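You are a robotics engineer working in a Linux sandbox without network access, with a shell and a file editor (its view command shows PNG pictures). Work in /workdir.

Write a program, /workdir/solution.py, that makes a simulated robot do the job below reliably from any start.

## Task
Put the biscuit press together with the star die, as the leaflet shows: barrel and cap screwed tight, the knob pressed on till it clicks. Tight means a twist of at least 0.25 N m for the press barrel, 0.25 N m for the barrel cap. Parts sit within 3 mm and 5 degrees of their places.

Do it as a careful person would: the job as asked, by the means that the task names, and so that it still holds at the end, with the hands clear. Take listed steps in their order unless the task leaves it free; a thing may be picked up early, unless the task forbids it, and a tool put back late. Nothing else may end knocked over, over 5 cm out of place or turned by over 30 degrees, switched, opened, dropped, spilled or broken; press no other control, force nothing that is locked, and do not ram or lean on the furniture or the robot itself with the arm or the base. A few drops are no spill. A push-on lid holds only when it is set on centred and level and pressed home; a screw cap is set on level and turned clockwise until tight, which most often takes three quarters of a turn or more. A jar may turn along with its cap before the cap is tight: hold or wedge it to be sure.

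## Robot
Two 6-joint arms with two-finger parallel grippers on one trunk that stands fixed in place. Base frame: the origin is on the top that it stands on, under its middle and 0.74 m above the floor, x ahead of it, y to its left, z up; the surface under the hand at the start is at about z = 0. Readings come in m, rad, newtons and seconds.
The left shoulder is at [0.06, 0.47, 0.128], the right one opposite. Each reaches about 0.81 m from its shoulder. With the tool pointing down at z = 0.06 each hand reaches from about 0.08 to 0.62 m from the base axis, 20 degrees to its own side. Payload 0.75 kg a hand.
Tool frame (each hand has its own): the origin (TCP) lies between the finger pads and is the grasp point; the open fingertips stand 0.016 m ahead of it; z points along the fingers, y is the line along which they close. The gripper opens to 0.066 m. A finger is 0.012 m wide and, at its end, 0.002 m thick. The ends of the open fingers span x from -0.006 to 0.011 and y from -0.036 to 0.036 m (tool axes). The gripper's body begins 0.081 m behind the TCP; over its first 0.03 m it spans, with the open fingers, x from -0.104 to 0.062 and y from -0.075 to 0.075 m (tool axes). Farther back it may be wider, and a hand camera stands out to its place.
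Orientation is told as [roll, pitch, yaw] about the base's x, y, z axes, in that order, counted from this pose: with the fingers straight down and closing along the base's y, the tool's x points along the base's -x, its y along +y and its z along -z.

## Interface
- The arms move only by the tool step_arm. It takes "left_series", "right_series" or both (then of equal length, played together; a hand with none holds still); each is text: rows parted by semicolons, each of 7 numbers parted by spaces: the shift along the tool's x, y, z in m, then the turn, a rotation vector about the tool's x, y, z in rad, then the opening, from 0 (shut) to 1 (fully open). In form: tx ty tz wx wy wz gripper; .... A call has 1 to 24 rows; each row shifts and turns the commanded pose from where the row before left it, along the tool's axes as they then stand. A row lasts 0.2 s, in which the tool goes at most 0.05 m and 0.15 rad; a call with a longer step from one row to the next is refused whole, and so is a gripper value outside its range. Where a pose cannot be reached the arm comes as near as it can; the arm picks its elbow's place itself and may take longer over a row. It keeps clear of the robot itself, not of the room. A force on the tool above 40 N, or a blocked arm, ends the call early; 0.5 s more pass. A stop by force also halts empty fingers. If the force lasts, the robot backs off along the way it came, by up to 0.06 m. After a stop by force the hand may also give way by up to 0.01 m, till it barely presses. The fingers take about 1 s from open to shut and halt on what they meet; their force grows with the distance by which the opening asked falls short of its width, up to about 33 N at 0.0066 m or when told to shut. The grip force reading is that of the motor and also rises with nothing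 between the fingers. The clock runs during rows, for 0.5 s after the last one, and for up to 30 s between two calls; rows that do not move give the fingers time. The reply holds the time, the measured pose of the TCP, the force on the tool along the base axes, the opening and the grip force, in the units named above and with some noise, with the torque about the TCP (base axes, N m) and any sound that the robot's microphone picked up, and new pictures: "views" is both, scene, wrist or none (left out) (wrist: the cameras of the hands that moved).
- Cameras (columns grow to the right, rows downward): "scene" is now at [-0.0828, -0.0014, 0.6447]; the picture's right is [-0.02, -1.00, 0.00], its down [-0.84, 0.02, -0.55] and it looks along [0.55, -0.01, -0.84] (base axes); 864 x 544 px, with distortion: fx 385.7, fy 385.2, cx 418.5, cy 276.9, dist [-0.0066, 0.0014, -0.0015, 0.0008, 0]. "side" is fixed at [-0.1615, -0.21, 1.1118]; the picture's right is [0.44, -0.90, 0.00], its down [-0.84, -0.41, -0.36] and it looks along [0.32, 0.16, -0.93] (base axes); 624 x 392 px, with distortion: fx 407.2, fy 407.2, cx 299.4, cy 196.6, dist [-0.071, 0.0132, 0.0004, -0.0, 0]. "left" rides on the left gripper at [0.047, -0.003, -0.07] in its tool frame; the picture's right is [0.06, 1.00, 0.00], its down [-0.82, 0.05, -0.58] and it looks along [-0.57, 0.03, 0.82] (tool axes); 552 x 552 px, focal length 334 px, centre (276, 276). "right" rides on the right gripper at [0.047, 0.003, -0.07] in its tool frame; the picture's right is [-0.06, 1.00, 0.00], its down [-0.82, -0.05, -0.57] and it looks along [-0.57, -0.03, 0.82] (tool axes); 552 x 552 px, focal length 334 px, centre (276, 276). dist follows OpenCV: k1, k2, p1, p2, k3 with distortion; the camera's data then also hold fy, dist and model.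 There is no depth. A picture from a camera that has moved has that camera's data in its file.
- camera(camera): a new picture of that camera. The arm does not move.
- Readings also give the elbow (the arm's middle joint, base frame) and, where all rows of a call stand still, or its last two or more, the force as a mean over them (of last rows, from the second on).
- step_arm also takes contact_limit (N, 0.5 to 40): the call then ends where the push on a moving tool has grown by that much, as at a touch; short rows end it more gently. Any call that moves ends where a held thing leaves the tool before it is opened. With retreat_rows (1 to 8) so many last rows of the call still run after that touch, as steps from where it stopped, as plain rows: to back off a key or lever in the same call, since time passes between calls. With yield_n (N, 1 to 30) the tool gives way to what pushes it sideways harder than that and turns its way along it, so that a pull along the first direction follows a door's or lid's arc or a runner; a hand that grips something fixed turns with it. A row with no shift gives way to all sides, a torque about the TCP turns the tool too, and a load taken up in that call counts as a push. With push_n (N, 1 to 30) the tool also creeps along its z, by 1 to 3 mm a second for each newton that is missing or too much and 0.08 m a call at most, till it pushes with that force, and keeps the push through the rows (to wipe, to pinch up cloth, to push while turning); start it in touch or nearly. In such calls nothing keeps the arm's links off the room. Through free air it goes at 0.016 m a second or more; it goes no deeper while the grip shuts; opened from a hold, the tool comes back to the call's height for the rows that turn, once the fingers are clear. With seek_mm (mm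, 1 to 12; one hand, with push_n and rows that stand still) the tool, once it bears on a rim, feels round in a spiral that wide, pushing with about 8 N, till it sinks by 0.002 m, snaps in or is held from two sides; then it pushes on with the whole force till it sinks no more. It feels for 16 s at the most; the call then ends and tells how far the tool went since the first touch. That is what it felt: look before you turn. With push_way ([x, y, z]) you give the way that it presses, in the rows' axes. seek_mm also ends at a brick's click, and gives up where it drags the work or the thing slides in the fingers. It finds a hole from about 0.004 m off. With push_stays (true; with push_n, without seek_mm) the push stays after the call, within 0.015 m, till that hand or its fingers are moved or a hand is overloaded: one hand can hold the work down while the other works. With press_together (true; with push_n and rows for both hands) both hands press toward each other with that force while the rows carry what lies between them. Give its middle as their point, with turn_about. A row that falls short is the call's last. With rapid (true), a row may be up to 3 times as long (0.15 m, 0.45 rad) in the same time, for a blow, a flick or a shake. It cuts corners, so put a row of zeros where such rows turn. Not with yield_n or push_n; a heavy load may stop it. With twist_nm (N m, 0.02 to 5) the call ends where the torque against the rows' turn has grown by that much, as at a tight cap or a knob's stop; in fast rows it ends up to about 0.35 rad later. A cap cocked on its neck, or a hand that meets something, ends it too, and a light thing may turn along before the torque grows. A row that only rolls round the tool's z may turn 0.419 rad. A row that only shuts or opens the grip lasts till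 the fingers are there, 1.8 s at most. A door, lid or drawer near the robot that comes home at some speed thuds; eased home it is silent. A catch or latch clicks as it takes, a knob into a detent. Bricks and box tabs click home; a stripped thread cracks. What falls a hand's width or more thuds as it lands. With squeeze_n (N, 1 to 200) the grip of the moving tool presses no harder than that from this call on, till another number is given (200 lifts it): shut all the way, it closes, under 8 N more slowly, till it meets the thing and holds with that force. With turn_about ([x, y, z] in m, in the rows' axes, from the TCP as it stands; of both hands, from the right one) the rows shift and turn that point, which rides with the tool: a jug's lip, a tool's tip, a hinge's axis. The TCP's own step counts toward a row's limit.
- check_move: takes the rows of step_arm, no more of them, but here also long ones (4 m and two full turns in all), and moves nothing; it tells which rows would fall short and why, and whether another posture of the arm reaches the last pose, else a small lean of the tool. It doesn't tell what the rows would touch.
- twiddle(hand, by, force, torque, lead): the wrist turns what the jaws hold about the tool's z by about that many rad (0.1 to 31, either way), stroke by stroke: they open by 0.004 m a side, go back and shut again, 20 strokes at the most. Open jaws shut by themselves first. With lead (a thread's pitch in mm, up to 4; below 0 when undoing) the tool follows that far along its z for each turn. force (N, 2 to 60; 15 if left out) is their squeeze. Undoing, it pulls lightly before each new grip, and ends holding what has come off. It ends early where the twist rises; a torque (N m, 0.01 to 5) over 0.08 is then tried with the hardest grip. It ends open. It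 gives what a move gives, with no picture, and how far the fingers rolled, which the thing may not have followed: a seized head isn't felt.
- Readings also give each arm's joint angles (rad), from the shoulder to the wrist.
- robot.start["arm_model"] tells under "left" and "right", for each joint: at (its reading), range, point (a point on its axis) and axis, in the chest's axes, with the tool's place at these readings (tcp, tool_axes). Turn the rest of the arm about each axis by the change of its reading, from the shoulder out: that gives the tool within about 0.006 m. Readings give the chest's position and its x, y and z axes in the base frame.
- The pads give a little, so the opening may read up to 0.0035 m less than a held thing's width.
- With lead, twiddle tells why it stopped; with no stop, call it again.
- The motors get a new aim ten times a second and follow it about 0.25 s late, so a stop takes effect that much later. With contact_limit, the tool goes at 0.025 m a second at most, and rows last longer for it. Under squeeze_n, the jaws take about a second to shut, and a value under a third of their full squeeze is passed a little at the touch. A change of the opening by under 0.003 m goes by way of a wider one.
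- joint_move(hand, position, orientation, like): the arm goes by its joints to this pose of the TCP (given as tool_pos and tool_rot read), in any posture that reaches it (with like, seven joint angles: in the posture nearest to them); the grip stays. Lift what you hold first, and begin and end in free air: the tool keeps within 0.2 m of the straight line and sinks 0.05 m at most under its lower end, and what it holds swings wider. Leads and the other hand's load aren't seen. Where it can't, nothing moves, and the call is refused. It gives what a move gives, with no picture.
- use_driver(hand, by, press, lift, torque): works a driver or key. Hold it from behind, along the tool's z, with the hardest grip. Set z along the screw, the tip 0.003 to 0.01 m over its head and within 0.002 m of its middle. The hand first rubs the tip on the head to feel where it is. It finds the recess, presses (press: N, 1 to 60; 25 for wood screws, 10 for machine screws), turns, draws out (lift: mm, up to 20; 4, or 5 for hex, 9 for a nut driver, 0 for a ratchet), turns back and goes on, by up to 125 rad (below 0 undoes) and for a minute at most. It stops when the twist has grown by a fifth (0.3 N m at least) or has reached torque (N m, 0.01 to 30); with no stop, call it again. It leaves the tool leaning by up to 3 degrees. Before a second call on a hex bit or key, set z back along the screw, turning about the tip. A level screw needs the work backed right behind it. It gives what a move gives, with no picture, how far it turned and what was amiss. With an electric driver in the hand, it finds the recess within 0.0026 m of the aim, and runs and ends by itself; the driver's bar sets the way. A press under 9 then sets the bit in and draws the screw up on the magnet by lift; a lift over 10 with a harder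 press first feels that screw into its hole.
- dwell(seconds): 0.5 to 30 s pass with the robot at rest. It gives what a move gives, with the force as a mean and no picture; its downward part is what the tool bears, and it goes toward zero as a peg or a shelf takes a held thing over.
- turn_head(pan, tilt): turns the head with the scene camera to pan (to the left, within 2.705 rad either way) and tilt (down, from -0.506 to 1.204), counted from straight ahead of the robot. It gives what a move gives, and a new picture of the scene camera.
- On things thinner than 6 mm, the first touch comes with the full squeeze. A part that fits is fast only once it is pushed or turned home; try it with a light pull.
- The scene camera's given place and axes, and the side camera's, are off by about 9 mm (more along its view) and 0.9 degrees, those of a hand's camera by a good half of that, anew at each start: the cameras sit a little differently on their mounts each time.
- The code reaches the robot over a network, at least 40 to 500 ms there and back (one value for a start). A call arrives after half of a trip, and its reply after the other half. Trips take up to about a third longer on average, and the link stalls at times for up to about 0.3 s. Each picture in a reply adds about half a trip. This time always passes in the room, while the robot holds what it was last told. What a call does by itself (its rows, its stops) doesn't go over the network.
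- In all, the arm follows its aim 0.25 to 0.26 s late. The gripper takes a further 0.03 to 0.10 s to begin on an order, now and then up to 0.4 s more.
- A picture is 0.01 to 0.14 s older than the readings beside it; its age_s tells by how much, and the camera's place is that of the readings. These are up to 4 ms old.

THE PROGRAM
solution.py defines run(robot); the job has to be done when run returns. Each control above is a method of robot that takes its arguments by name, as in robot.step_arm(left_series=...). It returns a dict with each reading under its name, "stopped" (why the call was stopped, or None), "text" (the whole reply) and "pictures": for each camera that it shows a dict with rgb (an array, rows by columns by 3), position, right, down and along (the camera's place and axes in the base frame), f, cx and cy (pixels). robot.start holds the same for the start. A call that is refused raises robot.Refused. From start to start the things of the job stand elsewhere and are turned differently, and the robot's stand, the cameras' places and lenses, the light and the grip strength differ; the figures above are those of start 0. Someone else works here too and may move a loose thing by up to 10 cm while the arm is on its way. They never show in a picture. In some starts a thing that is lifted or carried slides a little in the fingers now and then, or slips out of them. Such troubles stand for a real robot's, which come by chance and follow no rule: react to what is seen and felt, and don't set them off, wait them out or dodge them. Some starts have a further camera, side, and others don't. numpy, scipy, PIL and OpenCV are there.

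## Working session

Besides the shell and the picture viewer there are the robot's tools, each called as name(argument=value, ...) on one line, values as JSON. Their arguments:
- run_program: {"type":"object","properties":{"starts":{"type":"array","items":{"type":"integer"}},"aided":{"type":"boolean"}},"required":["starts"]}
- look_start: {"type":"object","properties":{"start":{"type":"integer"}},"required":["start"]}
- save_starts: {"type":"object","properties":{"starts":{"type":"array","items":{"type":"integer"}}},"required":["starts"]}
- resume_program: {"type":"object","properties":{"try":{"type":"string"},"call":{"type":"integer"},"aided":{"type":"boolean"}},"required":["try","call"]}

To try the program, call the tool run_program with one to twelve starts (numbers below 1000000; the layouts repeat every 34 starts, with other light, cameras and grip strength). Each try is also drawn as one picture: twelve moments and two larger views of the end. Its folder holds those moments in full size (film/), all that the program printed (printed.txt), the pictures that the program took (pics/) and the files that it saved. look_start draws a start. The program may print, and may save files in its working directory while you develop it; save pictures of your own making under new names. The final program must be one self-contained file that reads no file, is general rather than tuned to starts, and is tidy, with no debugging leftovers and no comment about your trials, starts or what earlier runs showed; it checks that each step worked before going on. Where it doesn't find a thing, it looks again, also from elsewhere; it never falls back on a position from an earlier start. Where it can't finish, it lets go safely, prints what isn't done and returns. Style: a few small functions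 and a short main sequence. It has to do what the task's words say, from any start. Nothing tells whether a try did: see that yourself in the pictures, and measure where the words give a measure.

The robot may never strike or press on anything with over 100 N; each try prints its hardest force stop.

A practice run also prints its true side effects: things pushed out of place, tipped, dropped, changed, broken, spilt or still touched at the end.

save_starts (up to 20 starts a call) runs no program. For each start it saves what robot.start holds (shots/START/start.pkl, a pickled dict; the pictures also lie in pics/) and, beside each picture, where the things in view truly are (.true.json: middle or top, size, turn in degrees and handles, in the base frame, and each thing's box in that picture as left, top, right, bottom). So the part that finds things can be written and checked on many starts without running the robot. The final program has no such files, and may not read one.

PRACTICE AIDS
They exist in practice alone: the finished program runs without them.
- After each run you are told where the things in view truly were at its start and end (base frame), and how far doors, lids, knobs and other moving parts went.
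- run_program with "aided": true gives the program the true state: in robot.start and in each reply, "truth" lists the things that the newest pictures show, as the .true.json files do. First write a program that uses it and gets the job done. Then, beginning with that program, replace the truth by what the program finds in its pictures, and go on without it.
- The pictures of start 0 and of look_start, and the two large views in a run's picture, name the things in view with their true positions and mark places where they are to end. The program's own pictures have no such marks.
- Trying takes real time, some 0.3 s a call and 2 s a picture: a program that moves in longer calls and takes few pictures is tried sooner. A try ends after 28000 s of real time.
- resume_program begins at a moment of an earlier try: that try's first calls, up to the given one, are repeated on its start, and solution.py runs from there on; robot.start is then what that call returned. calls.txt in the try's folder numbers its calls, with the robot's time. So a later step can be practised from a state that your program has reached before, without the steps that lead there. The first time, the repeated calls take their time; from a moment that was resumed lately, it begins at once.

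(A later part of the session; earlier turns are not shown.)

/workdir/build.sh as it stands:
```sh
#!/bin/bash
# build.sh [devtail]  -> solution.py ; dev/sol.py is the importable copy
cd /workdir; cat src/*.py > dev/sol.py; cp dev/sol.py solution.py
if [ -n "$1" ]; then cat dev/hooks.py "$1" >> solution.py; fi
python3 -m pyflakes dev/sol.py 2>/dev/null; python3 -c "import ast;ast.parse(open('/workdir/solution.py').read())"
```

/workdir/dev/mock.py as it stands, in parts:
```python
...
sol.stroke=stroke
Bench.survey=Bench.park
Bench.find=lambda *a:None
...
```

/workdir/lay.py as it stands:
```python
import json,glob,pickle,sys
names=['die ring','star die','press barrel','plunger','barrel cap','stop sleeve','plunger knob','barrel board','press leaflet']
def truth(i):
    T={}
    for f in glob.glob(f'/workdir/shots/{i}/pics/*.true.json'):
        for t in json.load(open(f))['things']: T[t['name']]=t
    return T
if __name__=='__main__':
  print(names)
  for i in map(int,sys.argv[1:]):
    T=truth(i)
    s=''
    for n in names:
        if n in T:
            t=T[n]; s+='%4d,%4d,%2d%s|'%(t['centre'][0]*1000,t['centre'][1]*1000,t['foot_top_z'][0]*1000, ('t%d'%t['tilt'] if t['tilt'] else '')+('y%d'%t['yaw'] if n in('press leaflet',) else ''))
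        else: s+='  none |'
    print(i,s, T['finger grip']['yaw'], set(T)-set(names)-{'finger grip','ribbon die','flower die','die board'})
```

```bash
cd /workdir && cat src/h_bench.py src/i_plan.py
```

```text
# ---------------------------------------------------------------- the table and what is on it

SEARCH_ORDER = ["die", "flower die", "ribbon die", "grip", "cap", "barrel", "plunger", "ring", "knob", "sleeve"]
FALLEN = 10 * DEG
SPARES, CONCENTRIC, REVERSIBLE = ["flower die", "ribbon die"], ["ring", "barrel", "grip", "cap"], ["sleeve"]
STANDS = [corners((-71, -49), (y - 11, y + 11), (0, 13)) * MM for y in (-75, 0, 75)]
STANDS += [corners((12, 88), (y - 3, y + 3), (0, 13)) * MM for y in (6, 44)]


def part_solids(parts):
    solids = []
    for name, place in parts.items():
        hull = SHAPES[name].hull
        radius = norm(hull[:, :2])
        if name == "grip" and place[2, 3] > 0.05:
            solids.append(solid(apply(place, column([0 * Z, 6 * MM * Z], 56 * MM))))
            continue
        pieces = {"plunger": [hull[:, 2] < 0.02, radius < 0.005], "grip": [abs(hull[:, 0]) < 0.011, radius < 0.0305]}
        solids += [solid(apply(place, hull[piece])) for piece in pieces.get(name, [radius >= 0])]
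    return solids


def top_of(name, place):
    return apply(place, 2 * SHAPES[name].middle)


def either_way(name, place):
    """Of a part whose two ends are alike, the pose with its top up or toward the nearer shoulder."""
    if name in REVERSIBLE and place[:3, 2] @ (unit(nearer_shoulder(place) - place[:3, 3]) * [1, 1, 0] + Z) < 0:
        return pose(place[:3, :3] @ DOWN, top_of(name, place))
    return place


def screens(*groups):
    return [(SHAPES[name], place) for parts in groups for name, place in parts.items()]


class Bench:
    """The arms, the things that stay put, the poses of the parts, and which of those are on the press."""

    def __init__(self, robot):
        readings = dict(robot.start)
        self.robot, self.random = robot, np.random.default_rng(0)
        self.arms = [Arm(robot, hand, readings) for hand in SHOULDER]
        self.fixtures, self.parts, self.origins, self.press, self.failed = [], {}, {}, [], []

    def set_up(self):
        self.boards, views = calibrate(self.robot, self.arms, self.random)
        leaflet, share = find_leaflet(views, self.boards)
        if share < FOUND:
            raise Trouble("the leaflet is not to be seen")
        self.scene_camera, sheet = views[0].camera, apply(leaflet, LEAFLET.hull)
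        blocks = TRUNK + [np.vstack([sheet, sheet + X * 0.3])]
        blocks += [apply(level(*self.boards[0]), stand) for stand in STANDS]
        blocks += [apply(level(*board), corners((-1, 1), (-1, 1), (0, 1)) * [*size / 2, BOARD_TOP - 3 * MM])
                   for board, size in zip(self.boards, BOARD_SIZES)]
        self.fixtures = [FLOOR, back_wall(self.boards, 0.38)] + [solid(block) for block in blocks]
        self.find(SEARCH_ORDER, views)

    def everything(self):
        """The poses of all parts, the carried ones too."""
        return {**self.parts, **{name: place for arm in self.arms for name, place in arm.carried(arm.tool).items()}}

    def room(self, arm, without=(), width=None):
        """The room of an arm with its load, leaving out the parts that it is meant to touch."""
        other = self.arms[arm is self.arms[0]]
        parts = {name: place for name, place in self.everything().items() if name not in [*without, *arm.load]}
        solids = self.fixtures + part_solids(parts) + [solid(block) for block in other.blocks()]
        load = [apply(held, SHAPES[name].skin(8 * MM)) for name, held in arm.load.items() if name not in without]
        return Room(arm, solids, float(arm.reading("width")) if width is None else width, load)

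    def off_boards(self, points):
        """How far the points lie outside each board."""
        return np.array([(abs(apply(inverse(level(*board)), points))[:, :2] - size / 2).max(1)
                         for board, size in zip(self.boards, BOARD_SIZES)])

    def ground(self, xs, ys):
        """A grid of points on the table and the boards, and their distances from the taller fixtures."""
        spots = corners(xs, ys, [0])
        spots[:, 2] = BOARD_TOP * (self.off_boards(spots).min(0) < 0)
        room = Room(self.arms[0], self.fixtures[1:len(TRUNK) + 3])
        return spots, np.hstack([room.distances(row + Z * 0.015).min(0) for row in np.split(spots, len(xs))])

    def height(self, name):
        """How far above the press's foot one of its parts sits."""
        return norm((self.parts[name] - self.parts["ring"])[:3, 3])

    def press_top(self):
        return max(top_of(name, self.parts[name])[2] for name in self.press)

    def over_press(self, place):
        return bool(self.press) and "ring" in self.parts and norm((place - self.parts["ring"])[:2, 3]) < 0.02

    def record(self, name, place):
        """Notes where a part is; the whole press follows any of its close-fitting parts."""
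        if name in self.press and name in CONCENTRIC:
            standing = abs((place - self.parts[name])[2, 3]) < 8 * MM and lean(place) < FALLEN
            for other in set(self.press) - {name}:
                move = shift([*(place - self.parts[other])[:2, 3], 0]) if standing else place @ inverse(self.parts[name])
                self.parts[other] = move @ self.parts[other]
        self.parts[name] = place

    def sight(self, name, views, doubt):
        """Measures a part's pose anew from pictures of the place where it is expected."""
        guess, shape = self.parts[name], SHAPES[name]
        for view in views:
            view.screens = screens(self.parts, view.carried)
        place, share = locate(shape, views, guess, doubt, shift(top_of(name, guess)))
        if share < FOUND:
            raise Trouble(f"the {name} is not where it was expected", name)
        self.record(name, place)
        return place

    def still_there(self, name, views, least):
        shape, place = SHAPES[name], self.parts[name]
        views = best_views(shape, views, place, 4)
        for view in views:
            view.screens = screens(self.parts)
        return fit(shape, views, place, [0.001] * 3 + [0.01] * 3, shift(place[:3, 3]))[1] > least

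    def find(self, names, views):
        """Searches the whole table for these parts."""
        spots, free = self.ground(np.arange(-0.14, 0.6, 0.003), np.arange(-0.56, 0.56, 0.003))
        for name in sorted(SEARCH_ORDER, key=names.__contains__):
            if name in names:
                place = search(SHAPES[name], views, spots[free > -0.015], self.height(name) if name in self.press else 0)
                if place is not None:
                    self.record(name, either_way(name, place))
                elif name in self.press:
                    raise Trouble("the press is not to be seen")
                else:
                    self.parts.pop(name, None)
            for view in views if name in self.parts and name not in self.press else ():
                view.cover(apply(self.parts[name], SHAPES[name].hull), 1)

    def park(self):
        for arm in self.arms:
            if abs(arm.joints - arm.home).max() > 0.1:
                self.room(arm).travel(arm.home)

    def survey(self, suspect):
        """Checks with the arms parked that every part is where it was, and looks for those that are not."""
        self.park()
        views = [View(self.robot.camera(camera="scene")["pictures"]["scene"])]
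        views[0].camera = self.scene_camera
        top = [name for name in self.press if name in CONCENTRIC][-1:]
        names = top + [name for name in SEARCH_ORDER if name not in self.press and (name in self.parts or name not in SPARES)]
        lost = [name for name in names if name not in self.parts or name == suspect or not self.still_there(name, views, 0.45)]
        if lost:
            for arm in self.arms:
                views += board_views(Room(arm, [FLOOR - [0, 0, 0, 0.18]] + self.fixtures), self.boards, 5, self.random)
            lost = [name for name in lost if name not in self.parts or not self.still_there(name, views, 0.65)]
            for view in views:
                view.screens = []
            self.find(lost, views)


# ---------------------------------------------------------------- choosing grasps and places

SLIGHT, STEEP = (0, 15, -15, 30, -30), (45, -45, 55, -55, 70, -70, 85, -85)
GRASPS = {  # the contact's height on the part and distance ahead of the TCP, the width there, the tilts from its axis
    "ring": [(10, 9, 56, SLIGHT)],
    "die": [(2.5, 13.5, 47, SLIGHT[:3])],
    "barrel": [(93.5, 3, 54, SLIGHT), (58, 9, 47, STEEP[2:])],
    "plunger": [(130, 11, 9, (0, 15, -15, -55, -70, -85)), (130, 11, 9, (-30, -45))],
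    "grip": [(3, 10, 60, SLIGHT), (3.5, 13.5, 60, SLIGHT[:3])],
    "cap": [(9.5, 9, 55, SLIGHT)],
    "sleeve": [(12, 10, 20, SLIGHT + STEEP)],
    "knob": [(21.5, 8, 33, (15, 30)), (21.5, 8, 33, SLIGHT + STEEP), (7, 8, 23, (135, -135))],
}
PLAY, APPROACH, BACK = 14 * MM, 45 * MM, 80 * MM
STROKE = (-2.7, 2.5)


def hold(height, ahead, azimuth=0.0, tilt=0):
    """The tool's pose in a part's frame; height and ahead are in mm, the tilt in degrees."""
    return pose(tool_rotation(azimuth, tilt * DEG), Z * height * MM) @ shift([-1.5 * MM, 0, -ahead * MM])


def azimuths(name):
    return np.arange(0, 360, 180 if name == "grip" else 15) * DEG


def way_in(tool):
    """The steepest way down that runs between the fingers."""
    return unit(tool[:3, 1] * tool[2, 1] - Z)


def cheapest(options, name):
    cost, *choice = min(options, key=lambda option: option[0], default=[np.inf])
    if cost == np.inf:
        raise NoRoom(f"there is no room to handle the {name}", name)
    return choice


def drawback(bench, tool):
    """What speaks against a grasp: one finger lower than the other, and that a like one has failed."""
    return 3 * tool[2, 1] ** 2 + 3 * sum(norm(difference(tool, other) * [20, 20, 20, 1, 1, 1]) < 0.7 for other in bench.failed)


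def plan_grasp(bench, name, goals, rise):
    """The arm, the hold and its width with which a part is best brought to one of these poses from above."""
    place, options = bench.parts[name], []
    lifted = apply(shift(Z * 8 * MM) @ place, SHAPES[name].skin(8 * MM))
    if bench.room(bench.arms[0], [name] + bench.press).distances(lifted)[len(bench.fixtures):].min() < -2 * MM:
        raise NoRoom(f"something lies on the {name}", name)
    upward = np.pi / 2 if name == "grip" else np.arctan2(place[2, 1], place[2, 0])
    for arm, (rank, (height, ahead, width, tilts)) in itertools.product(bench.arms, enumerate(GRASPS[name])):
        opening = min(width * MM + PLAY, FULL_OPENING)
        here, there = bench.room(arm, [name], opening), bench.room(arm, [name] + bench.press, opening)
        for tilt in tilts:
            holds = [hold(height, ahead, upward + azimuth, tilt) for azimuth in azimuths(name)]
            picks = [(here.strain(tool, -way_in(tool) * (APPROACH + 0.02)) + drawback(bench, tool), inverse(place) @ tool)
                     for tool in place @ holds if tool[2, 2] < -0.5 and abs(tool[2, 1]) < 0.55]
            if min((cost for cost, _ in picks), default=np.inf) < np.inf:
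                put = min(there.strain(goal @ grasp, Z * rise) for goal in goals for grasp in holds)
                options += [(cost + put + abs(tilt) / 60 + rank, arm, grasp, width * MM) for cost, grasp in picks]
    return cheapest(options, name)


def plan_put(bench, arm, goals, rise):
    """The pose, of these or turned about their axes, to which the gripped part is best brought from above."""
    room = bench.room(arm, [*arm.load, *bench.press], min(arm.reading("width") + PLAY, FULL_OPENING))
    goals = [goal @ level(0, 0, azimuth) for goal in goals for azimuth in azimuths(arm.gripped)]
    return cheapest([(room.strain(goal @ inverse(arm.held), Z * rise), goal) for goal in goals], arm.gripped)[0]


def turning_hold(arm, name, place):
    """The straight hold on a part that leaves the wrist a whole stroke to turn."""
    height, ahead = GRASPS[name][0][:2]
    return hold(height, ahead, arm.solve(place @ hold(height, ahead))[5] - STROKE[0])


def plan_turning(bench, name, moves, side):
    """Which arm turns a part, which holds the press from the side, how the press is moved for that, and the side hold."""
    options, place = [], bench.parts[name]
    for (worker, helper), move in itertools.product((bench.arms, bench.arms[::-1]), moves):
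        above, beside = bench.room(worker, bench.press, FULL_OPENING), bench.room(helper, bench.press, FULL_OPENING)
        cost = sum(above.strain(at @ turning_hold(worker, name, at), Z * rise)
                   for at, rise in ((place, APPROACH + 0.02), (move @ place, 0.01)))
        for azimuth in np.arange(0, 360, 7.5) * DEG:
            grasp = hold(*side[:2], azimuth, side[2])
            tool = shift((move @ bench.parts["ring"])[:3, 3]) @ grasp
            options.append((cost + beside.strain(tool, -tool[:3, 2] * BACK), worker, helper, move, grasp))
    return cheapest(options, name)


def spacing(spots, name, place):
    """How far the spots are from a part, as seen from above."""
    points = apply(place, SHAPES[name].skin(15 * MM))
    return norm(spots[:, None, :2] - points[:, :2]).min(1)


def flat_spots(bench):
    """Spots on the bare table or the plain board, their distances from tall fixtures and from the farther shoulder."""
    spots, free = bench.ground(np.arange(0, 0.5, 0.01), np.arange(-0.4, 0.401, 0.01))
    outside = bench.off_boards(spots)
    good = (outside[0] > 0.04) & (abs(outside[1]) > 0.04) & (free > 0.05)
    return spots[good], free[good], np.max([norm((spots[good] - at)[:, :2]) for at in SHOULDER.values()], 0)


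def choose_site(bench):
    """The spot that both arms reach and where the press has the most room."""
    spots, free, reach = flat_spots(bench)
    cost = np.exp((reach - 0.515) / 0.015) + np.exp((0.07 - free) / 0.015)
    for name, place in bench.parts.items():
        if name != "ring" and name not in bench.press:
            crowding = np.exp((0.07 - spacing(spots, name, place)) / 0.02)
            cost += crowding if name in SPARES + ["die", "grip"] else np.minimum(crowding, 1.5)
    return spots[cost.argmin()]


def lying_on(spot, name):
    """The pose of a part that lies on this spot with its top toward the nearer shoulder."""
    shape, way = SHAPES[name], nearer_shoulder(spot) - spot[:3, 3]
    return spot @ shape.resting(turn(Z * np.arctan2(way[1], way[0])) @ turn(Y * shape.tilts[0] * DEG))


def parking_spots(bench, name):
    """A few poses away from everything else in which a part may be stood."""
    spots, free, reach = flat_spots(bench)
    site = bench.parts["ring"][:3, 3] if bench.press and "ring" in bench.parts else choose_site(bench)
    room = np.min([free, norm(spots - site) - 0.06] + [spacing(spots, *item) for item in bench.parts.items()
                                                       if item[0] != name], 0)
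    cost, goals = np.exp((0.08 - room) / 0.02) + reach, []
    for _ in range(4):
        goals.append(shift(spots[cost.argmin()]))
        cost[norm(spots - goals[-1][:3, 3]) < 0.1] = np.inf
    return goals
```

```bash
cd /workdir && cat src/j_moves.py src/k_steps.py
```

```text
# ---------------------------------------------------------------- picking, placing and turning

HELD = np.array([0.0015, 0.0006, 0.0015, 0.01, 0.03, 0.01])
LOOSE = np.array([0.003, 0.003, 0.001, 0.02, 0.02, 0.02])
STANDING = np.array([0.002, 0.002, 0.001, 0.004, 0.004, 0.02])


def measure_load(arm, view):
    """Finds anew how the load sits in the fingers, where it may have slid and turned."""
    place, share = locate(SHAPES[arm.gripped], [view], arm.tool @ arm.held, HELD, arm.tool @ shift(Z * 8 * MM))
    if share < FOUND - 0.1:
        raise Trouble(f"the {arm.gripped} is not seen in the hand")
    arm.load = arm.carried(inverse(arm.tool) @ place @ inverse(arm.held))


def inspect(bench, arm, names, tool):
    """Pictures of these parts from two places near this tool pose from which much of them shows."""
    room, view, options, views = bench.room(arm), arm.view(bench.robot.start["pictures"][arm.hand]), [], []
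    for offset in corners(*[np.arange(-3, 4) * 0.03] * 2, (0.02, 0.05)):
        joints = room.posture(shift(offset) @ tool, arm.solve(tool))
        if joints is not None and room.clearance(joints) > 0.01:
            view.camera, view.screens = arm.camera(joints), screens(bench.parts, arm.carried(shift(offset) @ tool))
            shown = [view.shows(view.outline(SHAPES[name], bench.parts[name], 4)[1]).sum() for name in names]
            options.append((-np.prod(shown) ** (1 / len(names)) * (1 - 3 * norm(offset)), offset, joints))
    best, joints = cheapest(options, names[0])
    others = [option for option in options if norm(option[1] - best) > 0.055] or options
    for joints in (cheapest(others, names[0])[1], joints):
        bench.room(arm).travel(joints)
        views.append(arm.look())
        if arm.load:
            measure_load(arm, views[-1])
        views[-1].carried = arm.carried(arm.tool)
    return views


def come_over(bench, arm, tool):
    room = bench.room(arm)
    room.travel(room.posture(shift(Z * 0.015) @ tool, arm.solve(tool)))
    arm.hover(tool)


def clasp(arm, name, width):
    arm.grip(0)
    if not -6 * MM < arm.reading("width") - width < 3 * MM:
        raise Trouble(f"the fingers did not close on the {name}", name)


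def take_hold(bench, arm, name, grasp, width):
    way = way_in(bench.parts[name] @ grasp)
    arm.grip(FULL_OPENING)
    views = inspect(bench, arm, [name], shift(-way * APPROACH) @ bench.parts[name] @ grasp)
    tool = bench.sight(name, views, STANDING if name in bench.press else LOOSE) @ grasp
    arm.grip(width + PLAY)
    come_over(bench, arm, shift(-way * APPROACH) @ tool)
    if arm.creep(tool, Z * 0.01, way) > 4 * MM:
        raise Trouble(f"the fingers did not get to the {name}", name)
    arm.ease(9)
    clasp(arm, name, width)


def withdraw(bench, arm):
    """Lifts a part that is over the press straight up till it is clear of it."""
    place = arm.tool @ arm.held
    if bench.over_press(place):
        arm.line(shift(Z * max(bench.press_top() + 0.03 - place[2, 3], 0)) @ arm.tool, 0.3)


def lift(bench, arm, name):
    """Lifts the gripped part clear; one that belongs to the press takes the others along."""
    names, place = [name] + bench.press * (name in bench.press), bench.parts[name]
    arm.load = {part: inverse(arm.tool) @ bench.parts.pop(part) for part in dict.fromkeys(names)}
    if bench.over_press(place):
        withdraw(bench, arm)
    else:
        bench.origins[name] = place
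        arm.line(shift(-way_in(arm.tool) * 0.05) @ arm.tool)
    measure_load(arm, arm.look())


def fetch(bench, name, goals, rise):
    """Picks a part up so that it can be brought to one of the goals; returns the arm."""
    if name not in bench.parts:
        raise Trouble(f"the {name} is not to be seen")
    arm, grasp, width = plan_grasp(bench, name, goals, rise)
    bench.failed.append(bench.parts[name] @ grasp)
    take_hold(bench, arm, name, grasp, width)
    lift(bench, arm, name)
    bench.failed.pop()
    return arm


def poise(bench, arm, goal):
    """Brings the load to this pose in the air, and again if it is seen to have slid."""
    for _ in range(3):
        come_over(bench, arm, goal @ inverse(arm.held))
        measure_load(arm, arm.look())
        if lean(inverse(goal) @ arm.tool @ arm.held) < 1.5 * DEG:
            break


def lower(arm, goal, height):
    """Lowers the load along the goal's axis to this height; returns how far it stays above."""
    goal = shift(Z * (height - goal[2, 3])) @ goal
    return arm.creep(goal @ inverse(arm.held), arm.held[:3, 3])


def let_go(bench, arm, rise=APPROACH):
    arm.ease()
    bench.parts.update(arm.carried(arm.tool))
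    arm.load = {}
    arm.grip(arm.reading("width") + PLAY)
    arm.line(shift(-way_in(arm.tool) * rise) @ arm.tool)


def set_down(bench, arm, goals):
    goal = plan_put(bench, arm, goals, APPROACH)
    poise(bench, arm, shift(Z * 0.025) @ goal)
    if lower(arm, goal, goal[2, 3] - 1.5 * MM) > 6 * MM:
        raise Trouble(f"the {arm.gripped} met something on its way down")
    let_go(bench, arm)


def move(bench, name, goals):
    arm = fetch(bench, name, goals, APPROACH)
    set_down(bench, arm, goals)
    bench.sight(name, inspect(bench, arm, [name], arm.tool), LOOSE)
    bench.park()


def stand_up(bench, name):
    """Stands a lying part up in the open; one that lies too cramped for that is first laid down there."""
    spots = parking_spots(bench, name)
    try:
        plan_grasp(bench, name, spots, APPROACH)
    except NoRoom:
        move(bench, name, [lying_on(spot, name) for spot in spots])
    move(bench, name, parking_spots(bench, name))


@contextlib.contextmanager
def beside(bench, helper, name, grasp):
    """Puts the open fingers round a part from the side, and takes them away again afterwards."""
    room, back, place = bench.room(helper), grasp @ shift(-Z * BACK), bench.everything()[name]
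    helper.grip(FULL_OPENING)
    room.travel(room.posture(shift(place[:3, 3] + Z * 0.035) @ back))
    helper.line(shift(place[:3, 3] + Z * 0.008) @ back, 0.3)
    view = helper.look()
    view.screens = screens(bench.everything())
    place = bench.everything()[name]
    place, share = locate(SHAPES[name], [view], place, STANDING * [1, 1, 2, 2, 2, 1], shift(place[:3, 3]))
    if share < FOUND:
        raise Trouble(f"the {name} is not where the other hand should hold it")
    tool = shift(place[:3, 3]) @ grasp
    try:
        if helper.creep(tool, Z * 0.005, tool[:3, 2], 3 * MM) > 5 * MM:
            raise Trouble(f"the fingers met something on their way to the {name}")
        yield
    finally:
        helper.grip(FULL_OPENING)
        helper.line(shift(Z * 0.005) @ helper.tool @ shift(-Z * BACK))


def roll(arm, step, end, **options):
    return arm.play([[0, 0, step * 0.4 * MM * (step > 0), 0, 0, step]] * round((end - arm.joints[5]) / step), **options)


def check_straight(arm):
    """Makes sure that the load still has its axis along the one about which the wrist turns."""
    measure_load(arm, arm.look())
    if lean(arm.held @ pose(DOWN)) > 3.5 * DEG or norm(arm.held[:2, 3]) > 8 * MM:
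        raise Trouble(f"the {arm.gripped} has slid in the fingers")


def stroke(arm):
    """Turns what the hand holds clockwise as far as the wrist goes; returns whether it has come tight."""
    def twist():
        return arm.reading("wrist_torque")[2]

    free = []
    while arm.joints[5] < STROKE[1] - 0.1:
        stopped = roll(arm, 0.06, min(arm.joints[5] + (1.4 if free else 0.3), STROKE[1]), twist_nm=0.2, may_stop=True)
        friction = np.clip(np.median(free or [0.1]), 0.06, 0.18)
        for _ in range(10 if stopped or twist() > friction + 0.15 else 0):
            if twist() > friction + 0.34:
                return True
            roll(arm, 0.03, arm.joints[5] + 0.03)
        free.append(twist())
    return False


# ---------------------------------------------------------------- the leaflet's steps

SEATS = {"ring": 0, "die": 4, "barrel": 8.5, "plunger": 8.5, "grip": 103.5, "cap": 109.5, "sleeve": 125.5, "knob": 152.5}
FITTING = {  # the part that it is aimed at, the one that it is checked against, its heights once entered and when let go
    "die": ("ring", "ring", 21, 21), "barrel": ("ring", "ring", 15, 15), "plunger": ("barrel", "barrel", 110, 8.5),
    "grip": ("barrel", "barrel", 113, 103.5), "cap": ("plunger", None, 145, 115.5),
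    "sleeve": ("plunger", "cap", 156, 125.5), "knob": ("plunger", "cap", 158, 152.5)}
ROD = np.array([0.002, 0.002, 0.0005, 0.012, 0.012, 0.02])
SEATED = np.array([0.0007, 0.0007, 0.002, 0.02, 0.02, 0.05])
MOVABLE = ["ring", "barrel", "plunger", "cap", "sleeve", "knob"]


def on_press(bench, height):
    return shift(bench.parts["ring"][:3, 3] + Z * height * MM)


def sits(bench, name, height):
    """Whether the pictures show a part on the press, centred, level and at this height."""
    base, top = FITTING[name][1], top_of(name, on_press(bench, height))
    arm = min(bench.arms, key=lambda arm: norm(arm.tool[:3, 3] - top))
    way = top - SHOULDER[arm.hand]
    views = inspect(bench, arm, [name, base or name], pose(tool_rotation(np.arctan2(way[1], way[0])), top + Z * APPROACH))
    expected = shift(bench.sight(base or name, views, STANDING)[:3, 3])
    expected[2, 3] = expected[2, 3] + (height - SEATS[base]) * MM if base else on_press(bench, height)[2, 3]
    bench.parts[name] = pose(bench.parts[name][:3, :3], expected[:3, 3])
    place = bench.sight(name, views, SEATED)
    miss = top_of(name, place) - top_of(name, expected)
    centred, upright = norm(miss[:2]) < (5 if name == "plunger" else 3) * MM, lean(place) < (9 if name == "die" else 4) * DEG
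    return centred and upright and -5 * MM < miss[2] < 1.8 * MM


def confirm(bench, name, height):
    if not sits(bench, name, height):
        raise Trouble(f"the {name} does not sit where it should")


def enter(bench, arm, name, rise, offset):
    """Aims the load at the press and lowers it till it has entered; returns its goal there, or None."""
    target, _, entered, last = FITTING[name]
    goal = plan_put(bench, arm, [on_press(bench, last)], rise + 0.02)
    views = inspect(bench, arm, [target] + ["barrel"] * (name == "cap"), shift(Z * rise) @ goal @ inverse(arm.held))
    if name == "cap":
        bench.sight("barrel", views, STANDING)
    goal[:2, 3] = (top_of(target, bench.sight(target, views, ROD if target == "plunger" else STANDING)) + offset)[:2]
    poise(bench, arm, shift(Z * rise) @ goal)
    height = on_press(bench, entered)[2, 3]
    if lower(arm, goal, height - MM) > 2.5 * MM and target != "plunger" and name != "die":
        arm.seek()
        measure_load(arm, arm.look())
    place = arm.tool @ arm.held
    if place[2, 3] < height + (4 if name == "die" else 1.5) * MM and lean(place) < 5 * DEG:
        return goal
    withdraw(bench, arm)
    return None


def push_home(bench, arm, name, goal):
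    """Takes a part that has entered down to where it is let go."""
    goal[:2, 3], arm.heard = (bench.parts["barrel"] if name == "cap" else arm.tool @ arm.held)[:2, 3], ""
    if lower(arm, goal, goal[2, 3] - MM) > 2.5 * MM and name == "cap":
        arm.seek()
    for force in (8, 16, 24) if name == "knob" else ():
        if not arm.heard:
            arm.play([np.zeros(6)] * 10, push_n=force, push_way=(-arm.tool[2, :3]).tolist())


def put_on(bench, name, resting):
    """Fetches a part and leaves it on the press, where it is to rest at this height."""
    _, _, entered, last = FITTING[name]
    seat = on_press(bench, last)
    rise = max(bench.press_top() - seat[2, 3], 0) + 0.018
    if name in ("sleeve", "knob") and lean(bench.parts.get(name, seat)) > 3 * FALLEN:
        stand_up(bench, name)
    arm = fetch(bench, name, [seat], rise + 0.03)
    for offset in (0 * Z, 0 * Z, *heading(np.radians([0, 120, 240])) * 1.5 * MM):
        goal = enter(bench, arm, name, rise, offset)
        if goal is not None:
            break
    else:
        raise Trouble(f"the {name} does not go onto the press")
    if entered > last:
        push_home(bench, arm, name, goal)
    if name in CONCENTRIC:
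        bench.record("ring", shift([*(arm.tool @ arm.held)[:2, 3], bench.parts["ring"][2, 3]]))
    let_go(bench, arm)
    bench.parts[name] = pose(goal[:3, :3], on_press(bench, resting)[:3, 3])


def mount(bench, name):
    resting = SEATS[name] if name == "die" else FITTING[name][3]
    if not (name in bench.parts and bench.over_press(bench.parts[name]) and sits(bench, name, resting)):
        put_on(bench, name, resting)
        confirm(bench, name, resting)
    bench.press.append(name)
    bench.record(name, bench.parts[name])


def place_ring(bench):
    """Stands the ring where both hands can work on it, after making room there."""
    site = choose_site(bench)
    for name in MOVABLE[1:]:
        if name in bench.parts and spacing(site[None], name, bench.parts[name])[0] < 0.065:
            move(bench, name, parking_spots(bench, name))
    if "ring" not in bench.parts or norm(bench.parts["ring"][:3, 3] - site) > 0.01:
        move(bench, "ring", [shift(site)])
    if lean(bench.parts["ring"]) > 3 * DEG:
        raise Trouble("the ring does not stand level")
    bench.parts["ring"], bench.press = shift([*bench.parts["ring"][:2, 3], site[2]]), ["ring"]


def tighten_barrel(bench):
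    """One hand lifts the press and turns the barrel; the other holds the ring during each stroke."""
    moves = [shift(offset) for offset in corners((-0.03, 0, 0.04), (-0.04, 0, 0.04), [0.08])]
    worker, helper, aloft, side = plan_turning(bench, "barrel", moves, (11, 8, 80))
    take_hold(bench, worker, "barrel", turning_hold(worker, "barrel", bench.parts["barrel"]), 54 * MM)
    roll(worker, 0.12, STROKE[1], push_n=5, twist_nm=0.2, may_stop=True)
    worker.ease()
    goal = aloft @ bench.parts["barrel"]
    lift(bench, worker, "barrel")
    come_over(bench, worker, goal @ inverse(worker.held))
    roll(worker, -0.2, STROKE[0])
    check_straight(worker)
    with beside(bench, helper, "ring", side):
        goal = worker.tool
        for _ in range(6):
            clasp(helper, "ring", 56 * MM)
            if stroke(worker):
                break
            helper.grip(FULL_OPENING)
            roll(worker, -0.2, STROKE[0])
            goal = shift(-Z * MM) @ goal
            worker.creep(pose(worker.tool[:3, :3], goal[:3, 3]))
        else:
            raise Trouble("the barrel does not come tight")
    bench.room(helper).travel(helper.home)
    check_straight(worker)
    for name in ("ring", "die"):
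        worker.load[name] = worker.held @ shift(Z * (SEATS[name] - SEATS["barrel"]) * MM)
    set_down(bench, worker, [shift(choose_site(bench) + Z * SEATS["barrel"] * MM)])
    confirm(bench, "barrel", SEATS["barrel"])


def tighten_cap(bench):
    """One hand holds the barrel; the other turns the cap and takes a new hold for each stroke."""
    worker, helper, _, side = plan_turning(bench, "cap", [np.eye(4)], (71.5, 4, 82))
    with beside(bench, helper, "barrel", shift(-Z * SEATS["barrel"] * MM) @ side):
        clasp(helper, "barrel", 47 * MM)
        for _ in range(6):
            take_hold(bench, worker, "cap", turning_hold(worker, "cap", bench.parts["cap"]), 55 * MM)
            worker.ease()
            tight = stroke(worker)
            let_go(bench, worker)
            if tight:
                break
        else:
            raise Trouble("the cap does not come tight")
    for arm in (worker, helper):
        bench.room(arm).travel(arm.home)
    confirm(bench, "cap", SEATS["cap"])


def put_aside(bench, arm):
    """Sets the load down in the open, or else where it was taken from."""
    name = arm.gripped
    withdraw(bench, arm)
    if name in bench.press:
        return set_down(bench, arm, [shift(choose_site(bench) + Z * norm((arm.held - arm.load["ring"])[:3, 3]))])
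    if name in MOVABLE or name not in bench.origins:
        with contextlib.suppress(NoRoom):
            return set_down(bench, arm, parking_spots(bench, name))
    return set_down(bench, arm, [bench.origins[name]])


def free_hands(bench):
    """Sets down what is still carried, and opens any hand that is left shut or close to something."""
    for arm in bench.arms:
        if arm.load and arm.reading("width") > 3 * MM:
            put_aside(bench, arm)
        elif arm.opening == 0 or bench.room(arm).gaps(arm.joints).min() < 0.01:
            let_go(bench, arm)


def right_press(bench):
    """Stands the press up again if it has fallen over with nothing loose on it."""
    if bench.press and lean(bench.parts["ring"]) > FALLEN:
        if bench.press[-1] != "barrel":
            raise Trouble("the press has fallen over")
        move(bench, "barrel", [shift(choose_site(bench) + Z * bench.height("barrel"))])


def make_room(bench, name):
    """Moves aside the loose part that is nearest to this one."""
    place = bench.parts[name][:3, 3] if name in bench.parts else on_press(bench, 0)[:3, 3]
    loose = [other for other in MOVABLE if other in bench.parts and other not in bench.press + [name]]
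    if loose:
        other = min(loose, key=lambda other: spacing(place[None], other, bench.parts[other])[0])
        move(bench, other, parking_spots(bench, other))


def get_ready(bench, mishap):
    """Frees the hands, looks round, and puts right what a mishap has left."""
    free_hands(bench)
    bench.survey(mishap and mishap.part)
    if isinstance(mishap, NoRoom):
        make_room(bench, mishap.part)
    right_press(bench)


def attempt(bench, step, *arguments):
    """Does a step, and begins it anew after a mishap."""
    mishap = None
    for _ in range(5):
        try:
            if bench.fixtures:
                get_ready(bench, mishap)
            return step(bench, *arguments)
        except Trouble as trouble:
            print(f"Mishap: {trouble}.")
            mishap = trouble
    raise mishap


STEPS = [("find the things", Bench.set_up), ("stand the ring", place_ring), ("lay the star die in", mount, "die"),
         ("set the barrel in", mount, "barrel"), ("screw the barrel tight", tighten_barrel),
         ("put the plunger in", mount, "plunger"), ("put the finger grip on", mount, "grip"),
         ("set the cap on", mount, "cap"), ("screw the cap tight", tighten_cap),
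         ("put the sleeve on", mount, "sleeve"), ("press the knob on", mount, "knob")]


def run(robot):
    bench, left = Bench(robot), list(STEPS)
    try:
        while left:
            attempt(bench, *left[0][1:])
            del left[0]
        print("The press is put together.")
    except Trouble as trouble:
        print(f"Stopped: {trouble}. Not done: {', '.join(step[0] for step in left)}.")
    with contextlib.suppress(Trouble):
        if bench.fixtures:
            free_hands(bench)
            bench.park()
```

```bash
cd /workdir && sed -i 's/^Bench.survey=Bench.park/Bench.survey=lambda b,s=None:b.park()/' dev/mock.py && cat dev/hooks.py && cat dev/sum.sh && export OMP_NUM_THREADS=1 OPENBLAS_NUM_THREADS=1 && ./build.sh && (timeout 550 python3 dev/mock.py 13 16 19 23 1 2 3 > dev/m1.txt 2>&1 & timeout 550 python3 dev/mock.py -13 -16 14 25 28 29 32 > dev/m2.txt 2>&1; wait; cat dev/m1.txt dev/m2.txt)
```

```text
# ======== development hooks
import pickle, os, sys, time, glob, traceback
np.set_printoptions(precision=1, suppress=True, linewidth=200)
S = dict(n=0, t=0, pic=0, truth={})
def log(*a):
    with open('log.txt', 'a') as f: print('%4d %4.0f' % (S['n'], S['t']), *a, file=f)
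def show(T): return '%s tilt %s' % (T[:3, 3] * 1e3, T[:2, 2] / DEG)
class Proxy:
    def __init__(s, robot): s.r = robot; s.start = dict(robot.start); s.Refused = robot.Refused
    def __getattr__(s, name):
        def f(**a):
            S['n'] += 1
            try: r = getattr(s.r, name)(**a)
            except s.r.Refused as e: log('  ** REFUSED', name, e, a, [x.joints.round(2).tolist() for x in S['bench'].arms]); raise
            if name == 'joint_move' and abs(np.array(r[a['hand'] + '_joint angles']) - a['like']).max() > .15: log('  ** OTHER POSTURE', r[a['hand'] + '_joint angles'], np.round(a['like'], 2).tolist())
            S['t'] = r.get('t', S['t'])
            S['pic'] += len(r.get('pictures', {}))
            for t in r.get('truth', []): S['truth'][t['name']] = t
            odd = [l for l in r['text'].split('\n') if l and not l.startswith(('left_', 'right_', 'chest', 'head', 't:', 'stops so far')) and 'allow a turn' not in l]
            if odd and name not in ('camera', 'turn_head'): log('  **', name, str(odd)[:330])
            return r
        return f
def overlay(views, shape, T, tag):
    ims = []
    for v in views[-3:]:
        im = np.ascontiguousarray(np.clip(v.rgb, 0, 255).astype(np.uint8)[..., ::-1])
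        for u in v.outline(shape, T, 6)[1]: cv2.circle(im, tuple(np.round(np.clip(u, -999, 1999) * 16).astype(int)), 14, (255, 255, 0), -1, cv2.LINE_AA, 4)
        ims.append(cv2.copyMakeBorder(im, 0, 552 - len(im), 0, 0, 0))
    cv2.imwrite('o%04d_%s.jpg' % (S['n'], tag), np.hstack(ims))
def named(shape): return next((n for n, s in SHAPES.items() if s is shape), 'leaflet')
def wrap(owner, name):
    def deco(f):
        old = owner[name] if isinstance(owner, dict) else getattr(owner, name)
        new = lambda *a, **k: f(old, *a, **k)
        owner.__setitem__(name, new) if isinstance(owner, dict) else setattr(owner, name, new)
    return deco
G = globals()
@wrap(G, 'locate')
def _(old, shape, views, guess, doubt, pivot=None):
    S['sweeps'] = []; T, s = old(shape, views, guess, doubt, pivot); who = sys._getframe(2).f_code.co_name
    log('   ', who[:7], named(shape), show(T), 'moved', (apply(T, shape.middle) - apply(guess, shape.middle)) * 1e3, 'share %.2f' % s, ' '.join(S['sweeps']) if len(S['sweeps']) > 1 else ''); overlay(views, shape, T, named(shape)[:6] + '_' + who[:4])
    rec(kind='locate', who=who, name=named(shape), place=T, guess=guess, doubt=doubt, pivot=pivot, share=s, cameras=[v.camera for v in views], pics=[getattr(v, 'n', 0) for v in views], screens=[[(named(a), p) for a, p in v.screens] for v in views], covered=[np.packbits(v.covered) for v in views]); return T, s
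TRUE = {'ring': 'die ring', 'die': 'star die', 'barrel': 'press barrel', 'plunger': 'plunger', 'grip': 'finger grip', 'cap': 'barrel cap', 'sleeve': 'stop sleeve', 'knob': 'plunger knob'}
def rec(**k):
    with open('rec.pkl', 'ab') as f: pickle.dump(dict(n=S['n'], truth=dict(S['truth']), **k), f)
@wrap(G, 'lower')
def _(old, arm, goal, height):
    b = S['bench']; k = dict(kind='lower', name=arm.gripped, hand=arm.hand, tool=arm.tool, held=arm.held, camera=arm.camera(arm.joints), goal=goal.copy(), parts=dict(b.parts), who=sys._getframe(2).f_code.co_name, q=arm.joints)
    t = dict(S['truth']); r = old(arm, goal, height); rec(left=r, before=t, after=arm.tool, **k)
    if k['who'] == 'enter' and TRUE[k['name']] in t:
        n, g = k['name'], FITTING[k['name']][0]
        e = apply(k['tool'] @ k['held'], SHAPES[n].middle) - t[TRUE[n]]['centre'], apply(b.parts[g], SHAPES[g].middle) - t[TRUE[g]]['centre']
        log('    ERR', n, (e[0] - e[1]) * 1e3, 'tool', k['tool'][:3, :3].T @ (e[0] - e[1]) * 1e3, 'abs', e[0] * 1e3, e[1] * 1e3)
    return r
@wrap(G, 'sweep')
def _(old, *a):
    r = old(*a); S['sweeps'].append('%.2f' % r[1]); return r
@wrap(G, 'search')
def _(old, shape, *a):
    T = old(shape, *a); log('   search', named(shape), None if T is None else show(T)); return T
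@wrap(Bench, 'still_there')
def _(old, b, name, views, least):
    r = old(b, name, views, least)
    if not r: log('   not there:', name, len(views))
    return r
@wrap(G, 'adjust')
def _(old, *a):
    r = old(*a); log('calibrated', np.array(r[1]) * 100, r[0] * 1e3); return r
@wrap(G, 'plan_grasp')
def _(old, b, name, *a):
    arm, g, w = old(b, name, *a); log('  grasp', name, arm.hand, 'tilt', round(np.arcsin(-g[2, 0]) / DEG), 'q', arm.solve(b.parts[name] @ g)); return arm, g, w
@wrap(G, 'plan_turning')
def _(old, *a):
    r = old(*a); log('  worker', r[0].hand, r[2][:3, 3] * 1e3, r[3][:3, 2]); return r
@wrap(G, 'sits')
def _(old, b, name, h):
    r = old(b, name, h); log('   SITS', name, r); return r
@wrap(Room, 'route')
def _(old, r, a, b, m):
    p = old(r, a, b, m)
    if m < .01 or (p and len(p) > 3) or min(r.clearance(a), r.clearance(b)) < 0: log('    route m', m, p and len(p), 'ends %.0f %.0f' % (r.clearance(a) * 1e3, r.clearance(b) * 1e3), sys._getframe(3).f_code.co_name)
    return p
@wrap(Arm, 'creep')
def _(old, arm, target, point=np.zeros(3), *a, **k):
    n = S['n']; r = old(arm, target, point, *a, **k)
    log('    creep', arm.hand, 'left %.1f' % (r * 1e3), 'miss', (apply(target, point) - apply(arm.tool, point)) * 1e3, 'calls', S['n'] - n, 'F', arm.reading('wrist_force'), 'q', arm.joints); return r
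@wrap(Arm, 'look')
def _(old, arm):
    v = old(arm); v.n = S['pic']; return v
@wrap(Arm, 'ease')
def _(old, arm, b=3):
    f, z = arm.reading('wrist_force')[2], arm.tool[2, 3]; old(arm, b)
    if f >= b: log('    ease %.1f -> %.1f dz %.1f' % (f, arm.reading('wrist_force')[2], (arm.tool[2, 3] - z) * 1e3))
@wrap(Arm, 'grip')
def _(old, arm, w):
    T, o = arm.tool, arm.opening; old(arm, w)
    if w == 0 or o == 0: log('    grip', arm.hand, 'w %.1f' % (arm.reading('width') * 1e3), 'gf', arm.reading('gripper_force'), 'moved', (arm.tool - T)[:3, 3] * 1e3, 'F', arm.reading('wrist_force'))
@wrap(Arm, 'seek')
def _(old, arm):
    T = arm.tool; old(arm); log('    SEEK moved', (arm.tool - T)[:3, 3] * 1e3, 'F', arm.reading('wrist_force'))
@wrap(G, 'roll')
def _(old, arm, *a, **k):
    r = old(arm, *a, **k); other = 'left' if arm.hand == 'right' else 'right'
    log('     j5 %.2f Mz %.2f other %.2f' % (arm.joints[5], arm.reading('wrist_torque')[2], arm.readings[other + '_wrist_torque'][2]), 'F', arm.reading('wrist_force'), arm.tool[:3, 3] * 1e3, 'w %.1f' % (arm.reading('width') * 1e3)); return r
_init = Trouble.__init__
def _loud(self, *a): _init(self, *a); log('!!!! TROUBLE', a[0], [f.name for f in traceback.extract_stack()[-7:-1] if f.name not in ('_', '<lambda>')])
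Trouble.__init__ = _loud
@wrap(G, 'attempt')
def _(old, b, step, *a):
    S['bench'] = b; k = next(i for i, s in enumerate(STEPS) if s[1:] == (step, *a))
    if k == 0 and b.robot.start['t'] > 0:
        f = glob.glob('/workdir/runs/%s*/ck_*_%s.pkl' % tuple(open('/workdir/dev/resume.txt').read().split()))[-1]; k, S['n'], state, arms, pics = pickle.load(open(f, 'rb')); log('resumed', f)
        vars(b).update(state); [vars(x).update(s) for x, s in zip(b.arms, arms)]
        b.robot.start['pictures'] = {h: {**p, 'rgb': np.zeros((552, 552, 3), np.uint8)} for h, p in pics.items()}
        del sys._getframe(2).f_locals['left'][:k]; return
    log('STEP', k - 1, STEPS[k][0], 'cpu %.0f' % time.process_time())
    if k:
        b.arms[0].call('dwell', seconds=.5)
        state = {n: v for n, v in vars(b).items() if n not in ('robot', 'arms')}; arms = [{n: v for n, v in vars(x).items() if n not in ('robot', 'readings')} for x in b.arms]
        pickle.dump((k - 1, S['n'], state, arms, {h: {**b.robot.start['pictures'][h], 'rgb': None} for h in SHOULDER}), open('ck_%.1f_%d.pkl' % (S['t'], S['n']), 'wb')); log('checkpoint call', S['n'])
    return old(b, step, *a)
@wrap(G, 'run')
def _(old, robot):
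    try: old(Proxy(robot))
    except Exception: log(traceback.format_exc()); raise
    log('END cpu %.0f' % time.process_time())
_run = run
def run(robot): _run(robot)
#!/bin/bash
# sum.sh RUN : short summary of each start
for d in /workdir/runs/$1_start*; do echo "== $(basename $d) $(grep -c STEP $d/log.txt) steps; $(tail -1 $d/log.txt | cut -c1-60)"; grep "TROUBLE\|False\|SEEK\|Traceback\|REFUSED\|not there\|route m 0.00\|route m -\|thud\|left the\|slip" $d/log.txt | cut -c1-${2:-170} | head -${3:-14}; done
13 site [230. -10.   0.] ring:r t0 c47 | die:r t0 c16 | barrel:l t0 c65 | TURN r | plunger:r t15 c109 | grip:r t0 c5 | cap:l t-15 c45 | TURN l | sleeve:r t55 c7 | sleeve:r t55 c7 | sleeve:r t-15 c61 | knob:r t30 c3 | knob:r t30 c3 | knob:r t15 c71 calls 776 pics 88 cpu 82
16 site [150.   0.   0.] plunger:l t0 c123 | ring:r t0 c46 | die:r t0 c16 | barrel:l t0 c79 | TURN r | plunger:l t15 c121 | grip:r t0 c5 | cap:l t0 c60 | TURN r | sleeve:r t0 c23 | knob:r t-45 c13 | knob:r t-45 c13 | [m15 n4 26 -17 come_over] | [m15 n2 -16 62 inspect] | knob:r t15 c53 calls 767 pics 88 cpu 91
19 site [170.   0.   0.] ring:l t0 c56 | die:r t0 c16 | barrel:l t0 c79 | TURN l | plunger:l t-70 c31 | grip:r t0 c5 | cap:l t0 c4 | TURN r | sleeve:r t0 c13 | knob:l t15 c39 calls 657 pics 76 cpu 66
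23 site [130. -30.   0.] ring:l t0 c40 | die:r t0 c16 | barrel:l t0 c49 | TURN r | plunger:l t-70 c34 | grip:r t0 c5 | cap:l t-30 c30 | TURN r | sleeve:r t-30 c25 | knob:l t15 c19 calls 666 pics 76 cpu 53
1 site [140. -20.   0.] ring:r t0 c24 | die:r t0 c11 | barrel:l t0 c74 | TURN r | plunger:r t15 c115 | grip:r t0 c5 | cap:l t0 c35 | TURN r | sleeve:r t0 c11 | knob:r t15 c47 calls 654 pics 76 cpu 59
2 site [160.   0.   0.] plunger:l t0 c110 | ring:r t0 c51 | die:r t0 c16 | barrel:l t0 c76 | TURN r | plunger:l t15 c121 | grip:r t0 c5 | cap:l t-15 c5 | TURN l | sleeve:r t15 c24 | knob:l t15 c11 calls 712 pics 82 cpu 69
3 site [160.   0.   0.] ring:l t0 c28 | die:r t0 c16 | barrel:l t0 c30 | TURN l | plunger:l t15 c96 | grip:r t0 c5 | cap:r t15 c14 | TURN l | sleeve:r t0 c16 | knob:r t30 c11 calls 673 pics 76 cpu 67
-13 site [230. -10.   0.] ring:r t0 c47 | die:r t0 c16 | barrel:l t0 c65 | TURN r | plunger:r t15 c109 | grip:r t0 c5 | cap:l t-15 c45 | TURN l | sleeve:r t55 c7 | sleeve:r t55 c7 | sleeve:r t-15 c61 | knob:l t55 c5 | knob:l t55 c5 | knob:l t15 c18 calls 775 pics 88 cpu 91
-16 site [150.   0.   0.] plunger:l t0 c123 | ring:r t0 c46 | die:r t0 c16 | barrel:l t0 c79 | TURN l | plunger:l t15 c121 | grip:r t0 c5 | cap:l t0 c60 | TURN r | sleeve:r t0 c23 | knob:l t-85 c5 | knob:l t45 c8 | knob:l t15 c49 calls 808 pics 94 cpu 84
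14 site [260.   0.   0.] ring:l t0 c43 | die:r t0 c16 | barrel:l t55 c33 | [m15 n3 -1 33 inspect] | TURN r | plunger:l t15 c115 | grip:r t15 c6 | cap:l t-15 c17 | TURN r | sleeve:r t-45 c3 | sleeve:r t-45 c3 | sleeve:r t-15 c30 | knob:l t15 c30 calls 713 pics 82 cpu 68
25 site [160.   0.   0.] Mishap: there is no room to handle the barrel.
ring:l t0 c68 | die:r t0 c16 | knob:l t15 c11 | barrel:l t-55 c15 | [m15 n3 -1 33 inspect] | TURN l | plunger:l t15 c131 | grip:r t0 c5 | cap:l t15 c6 | TURN r | sleeve:r t0 c55 | knob:l t15 c52 calls 710 pics 82 cpu 63
28 site [140.  20.   0.] ring:r t0 c5 | [m15 n3 -5 29 come_over] | die:r t0 c11 | barrel:r t-30 c20 | TURN r | plunger:r t15 c107 | grip:r t0 c5 | cap:l t0 c56 | TURN l | sleeve:r t-15 c12 | knob:l t15 c28 calls 675 pics 76 cpu 55
29 site [130.   0.   0.] ring:r t0 c19 | die:r t0 c16 | barrel:r t55 c25 | [m15 n3 -1 19 inspect] | TURN r | plunger:l t15 c86 | grip:r t0 c5 | cap:l t0 c10 | TURN r | sleeve:r t-15 c28 | knob:l t15 c42 calls 661 pics 76 cpu 57
32 site [130.  20.   0.] ring:r t0 c18 | die:r t0 c16 | barrel:r t85 c2 | [m15 n3 -0 24 inspect] | TURN l | plunger:l t15 c108 | grip:r t0 c5 | cap:l t0 c45 | TURN l | sleeve:r t-15 c18 | knob:l t15 c19 calls 670 pics 76 cpu 58
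```

```bash
cd /workdir && ./build.sh dev/none.py && df -h /workdir | tail -1 && du -sh runs
```

```text
/dev/vda        252G  4.4G   77G   6% /
2.7G	runs
```

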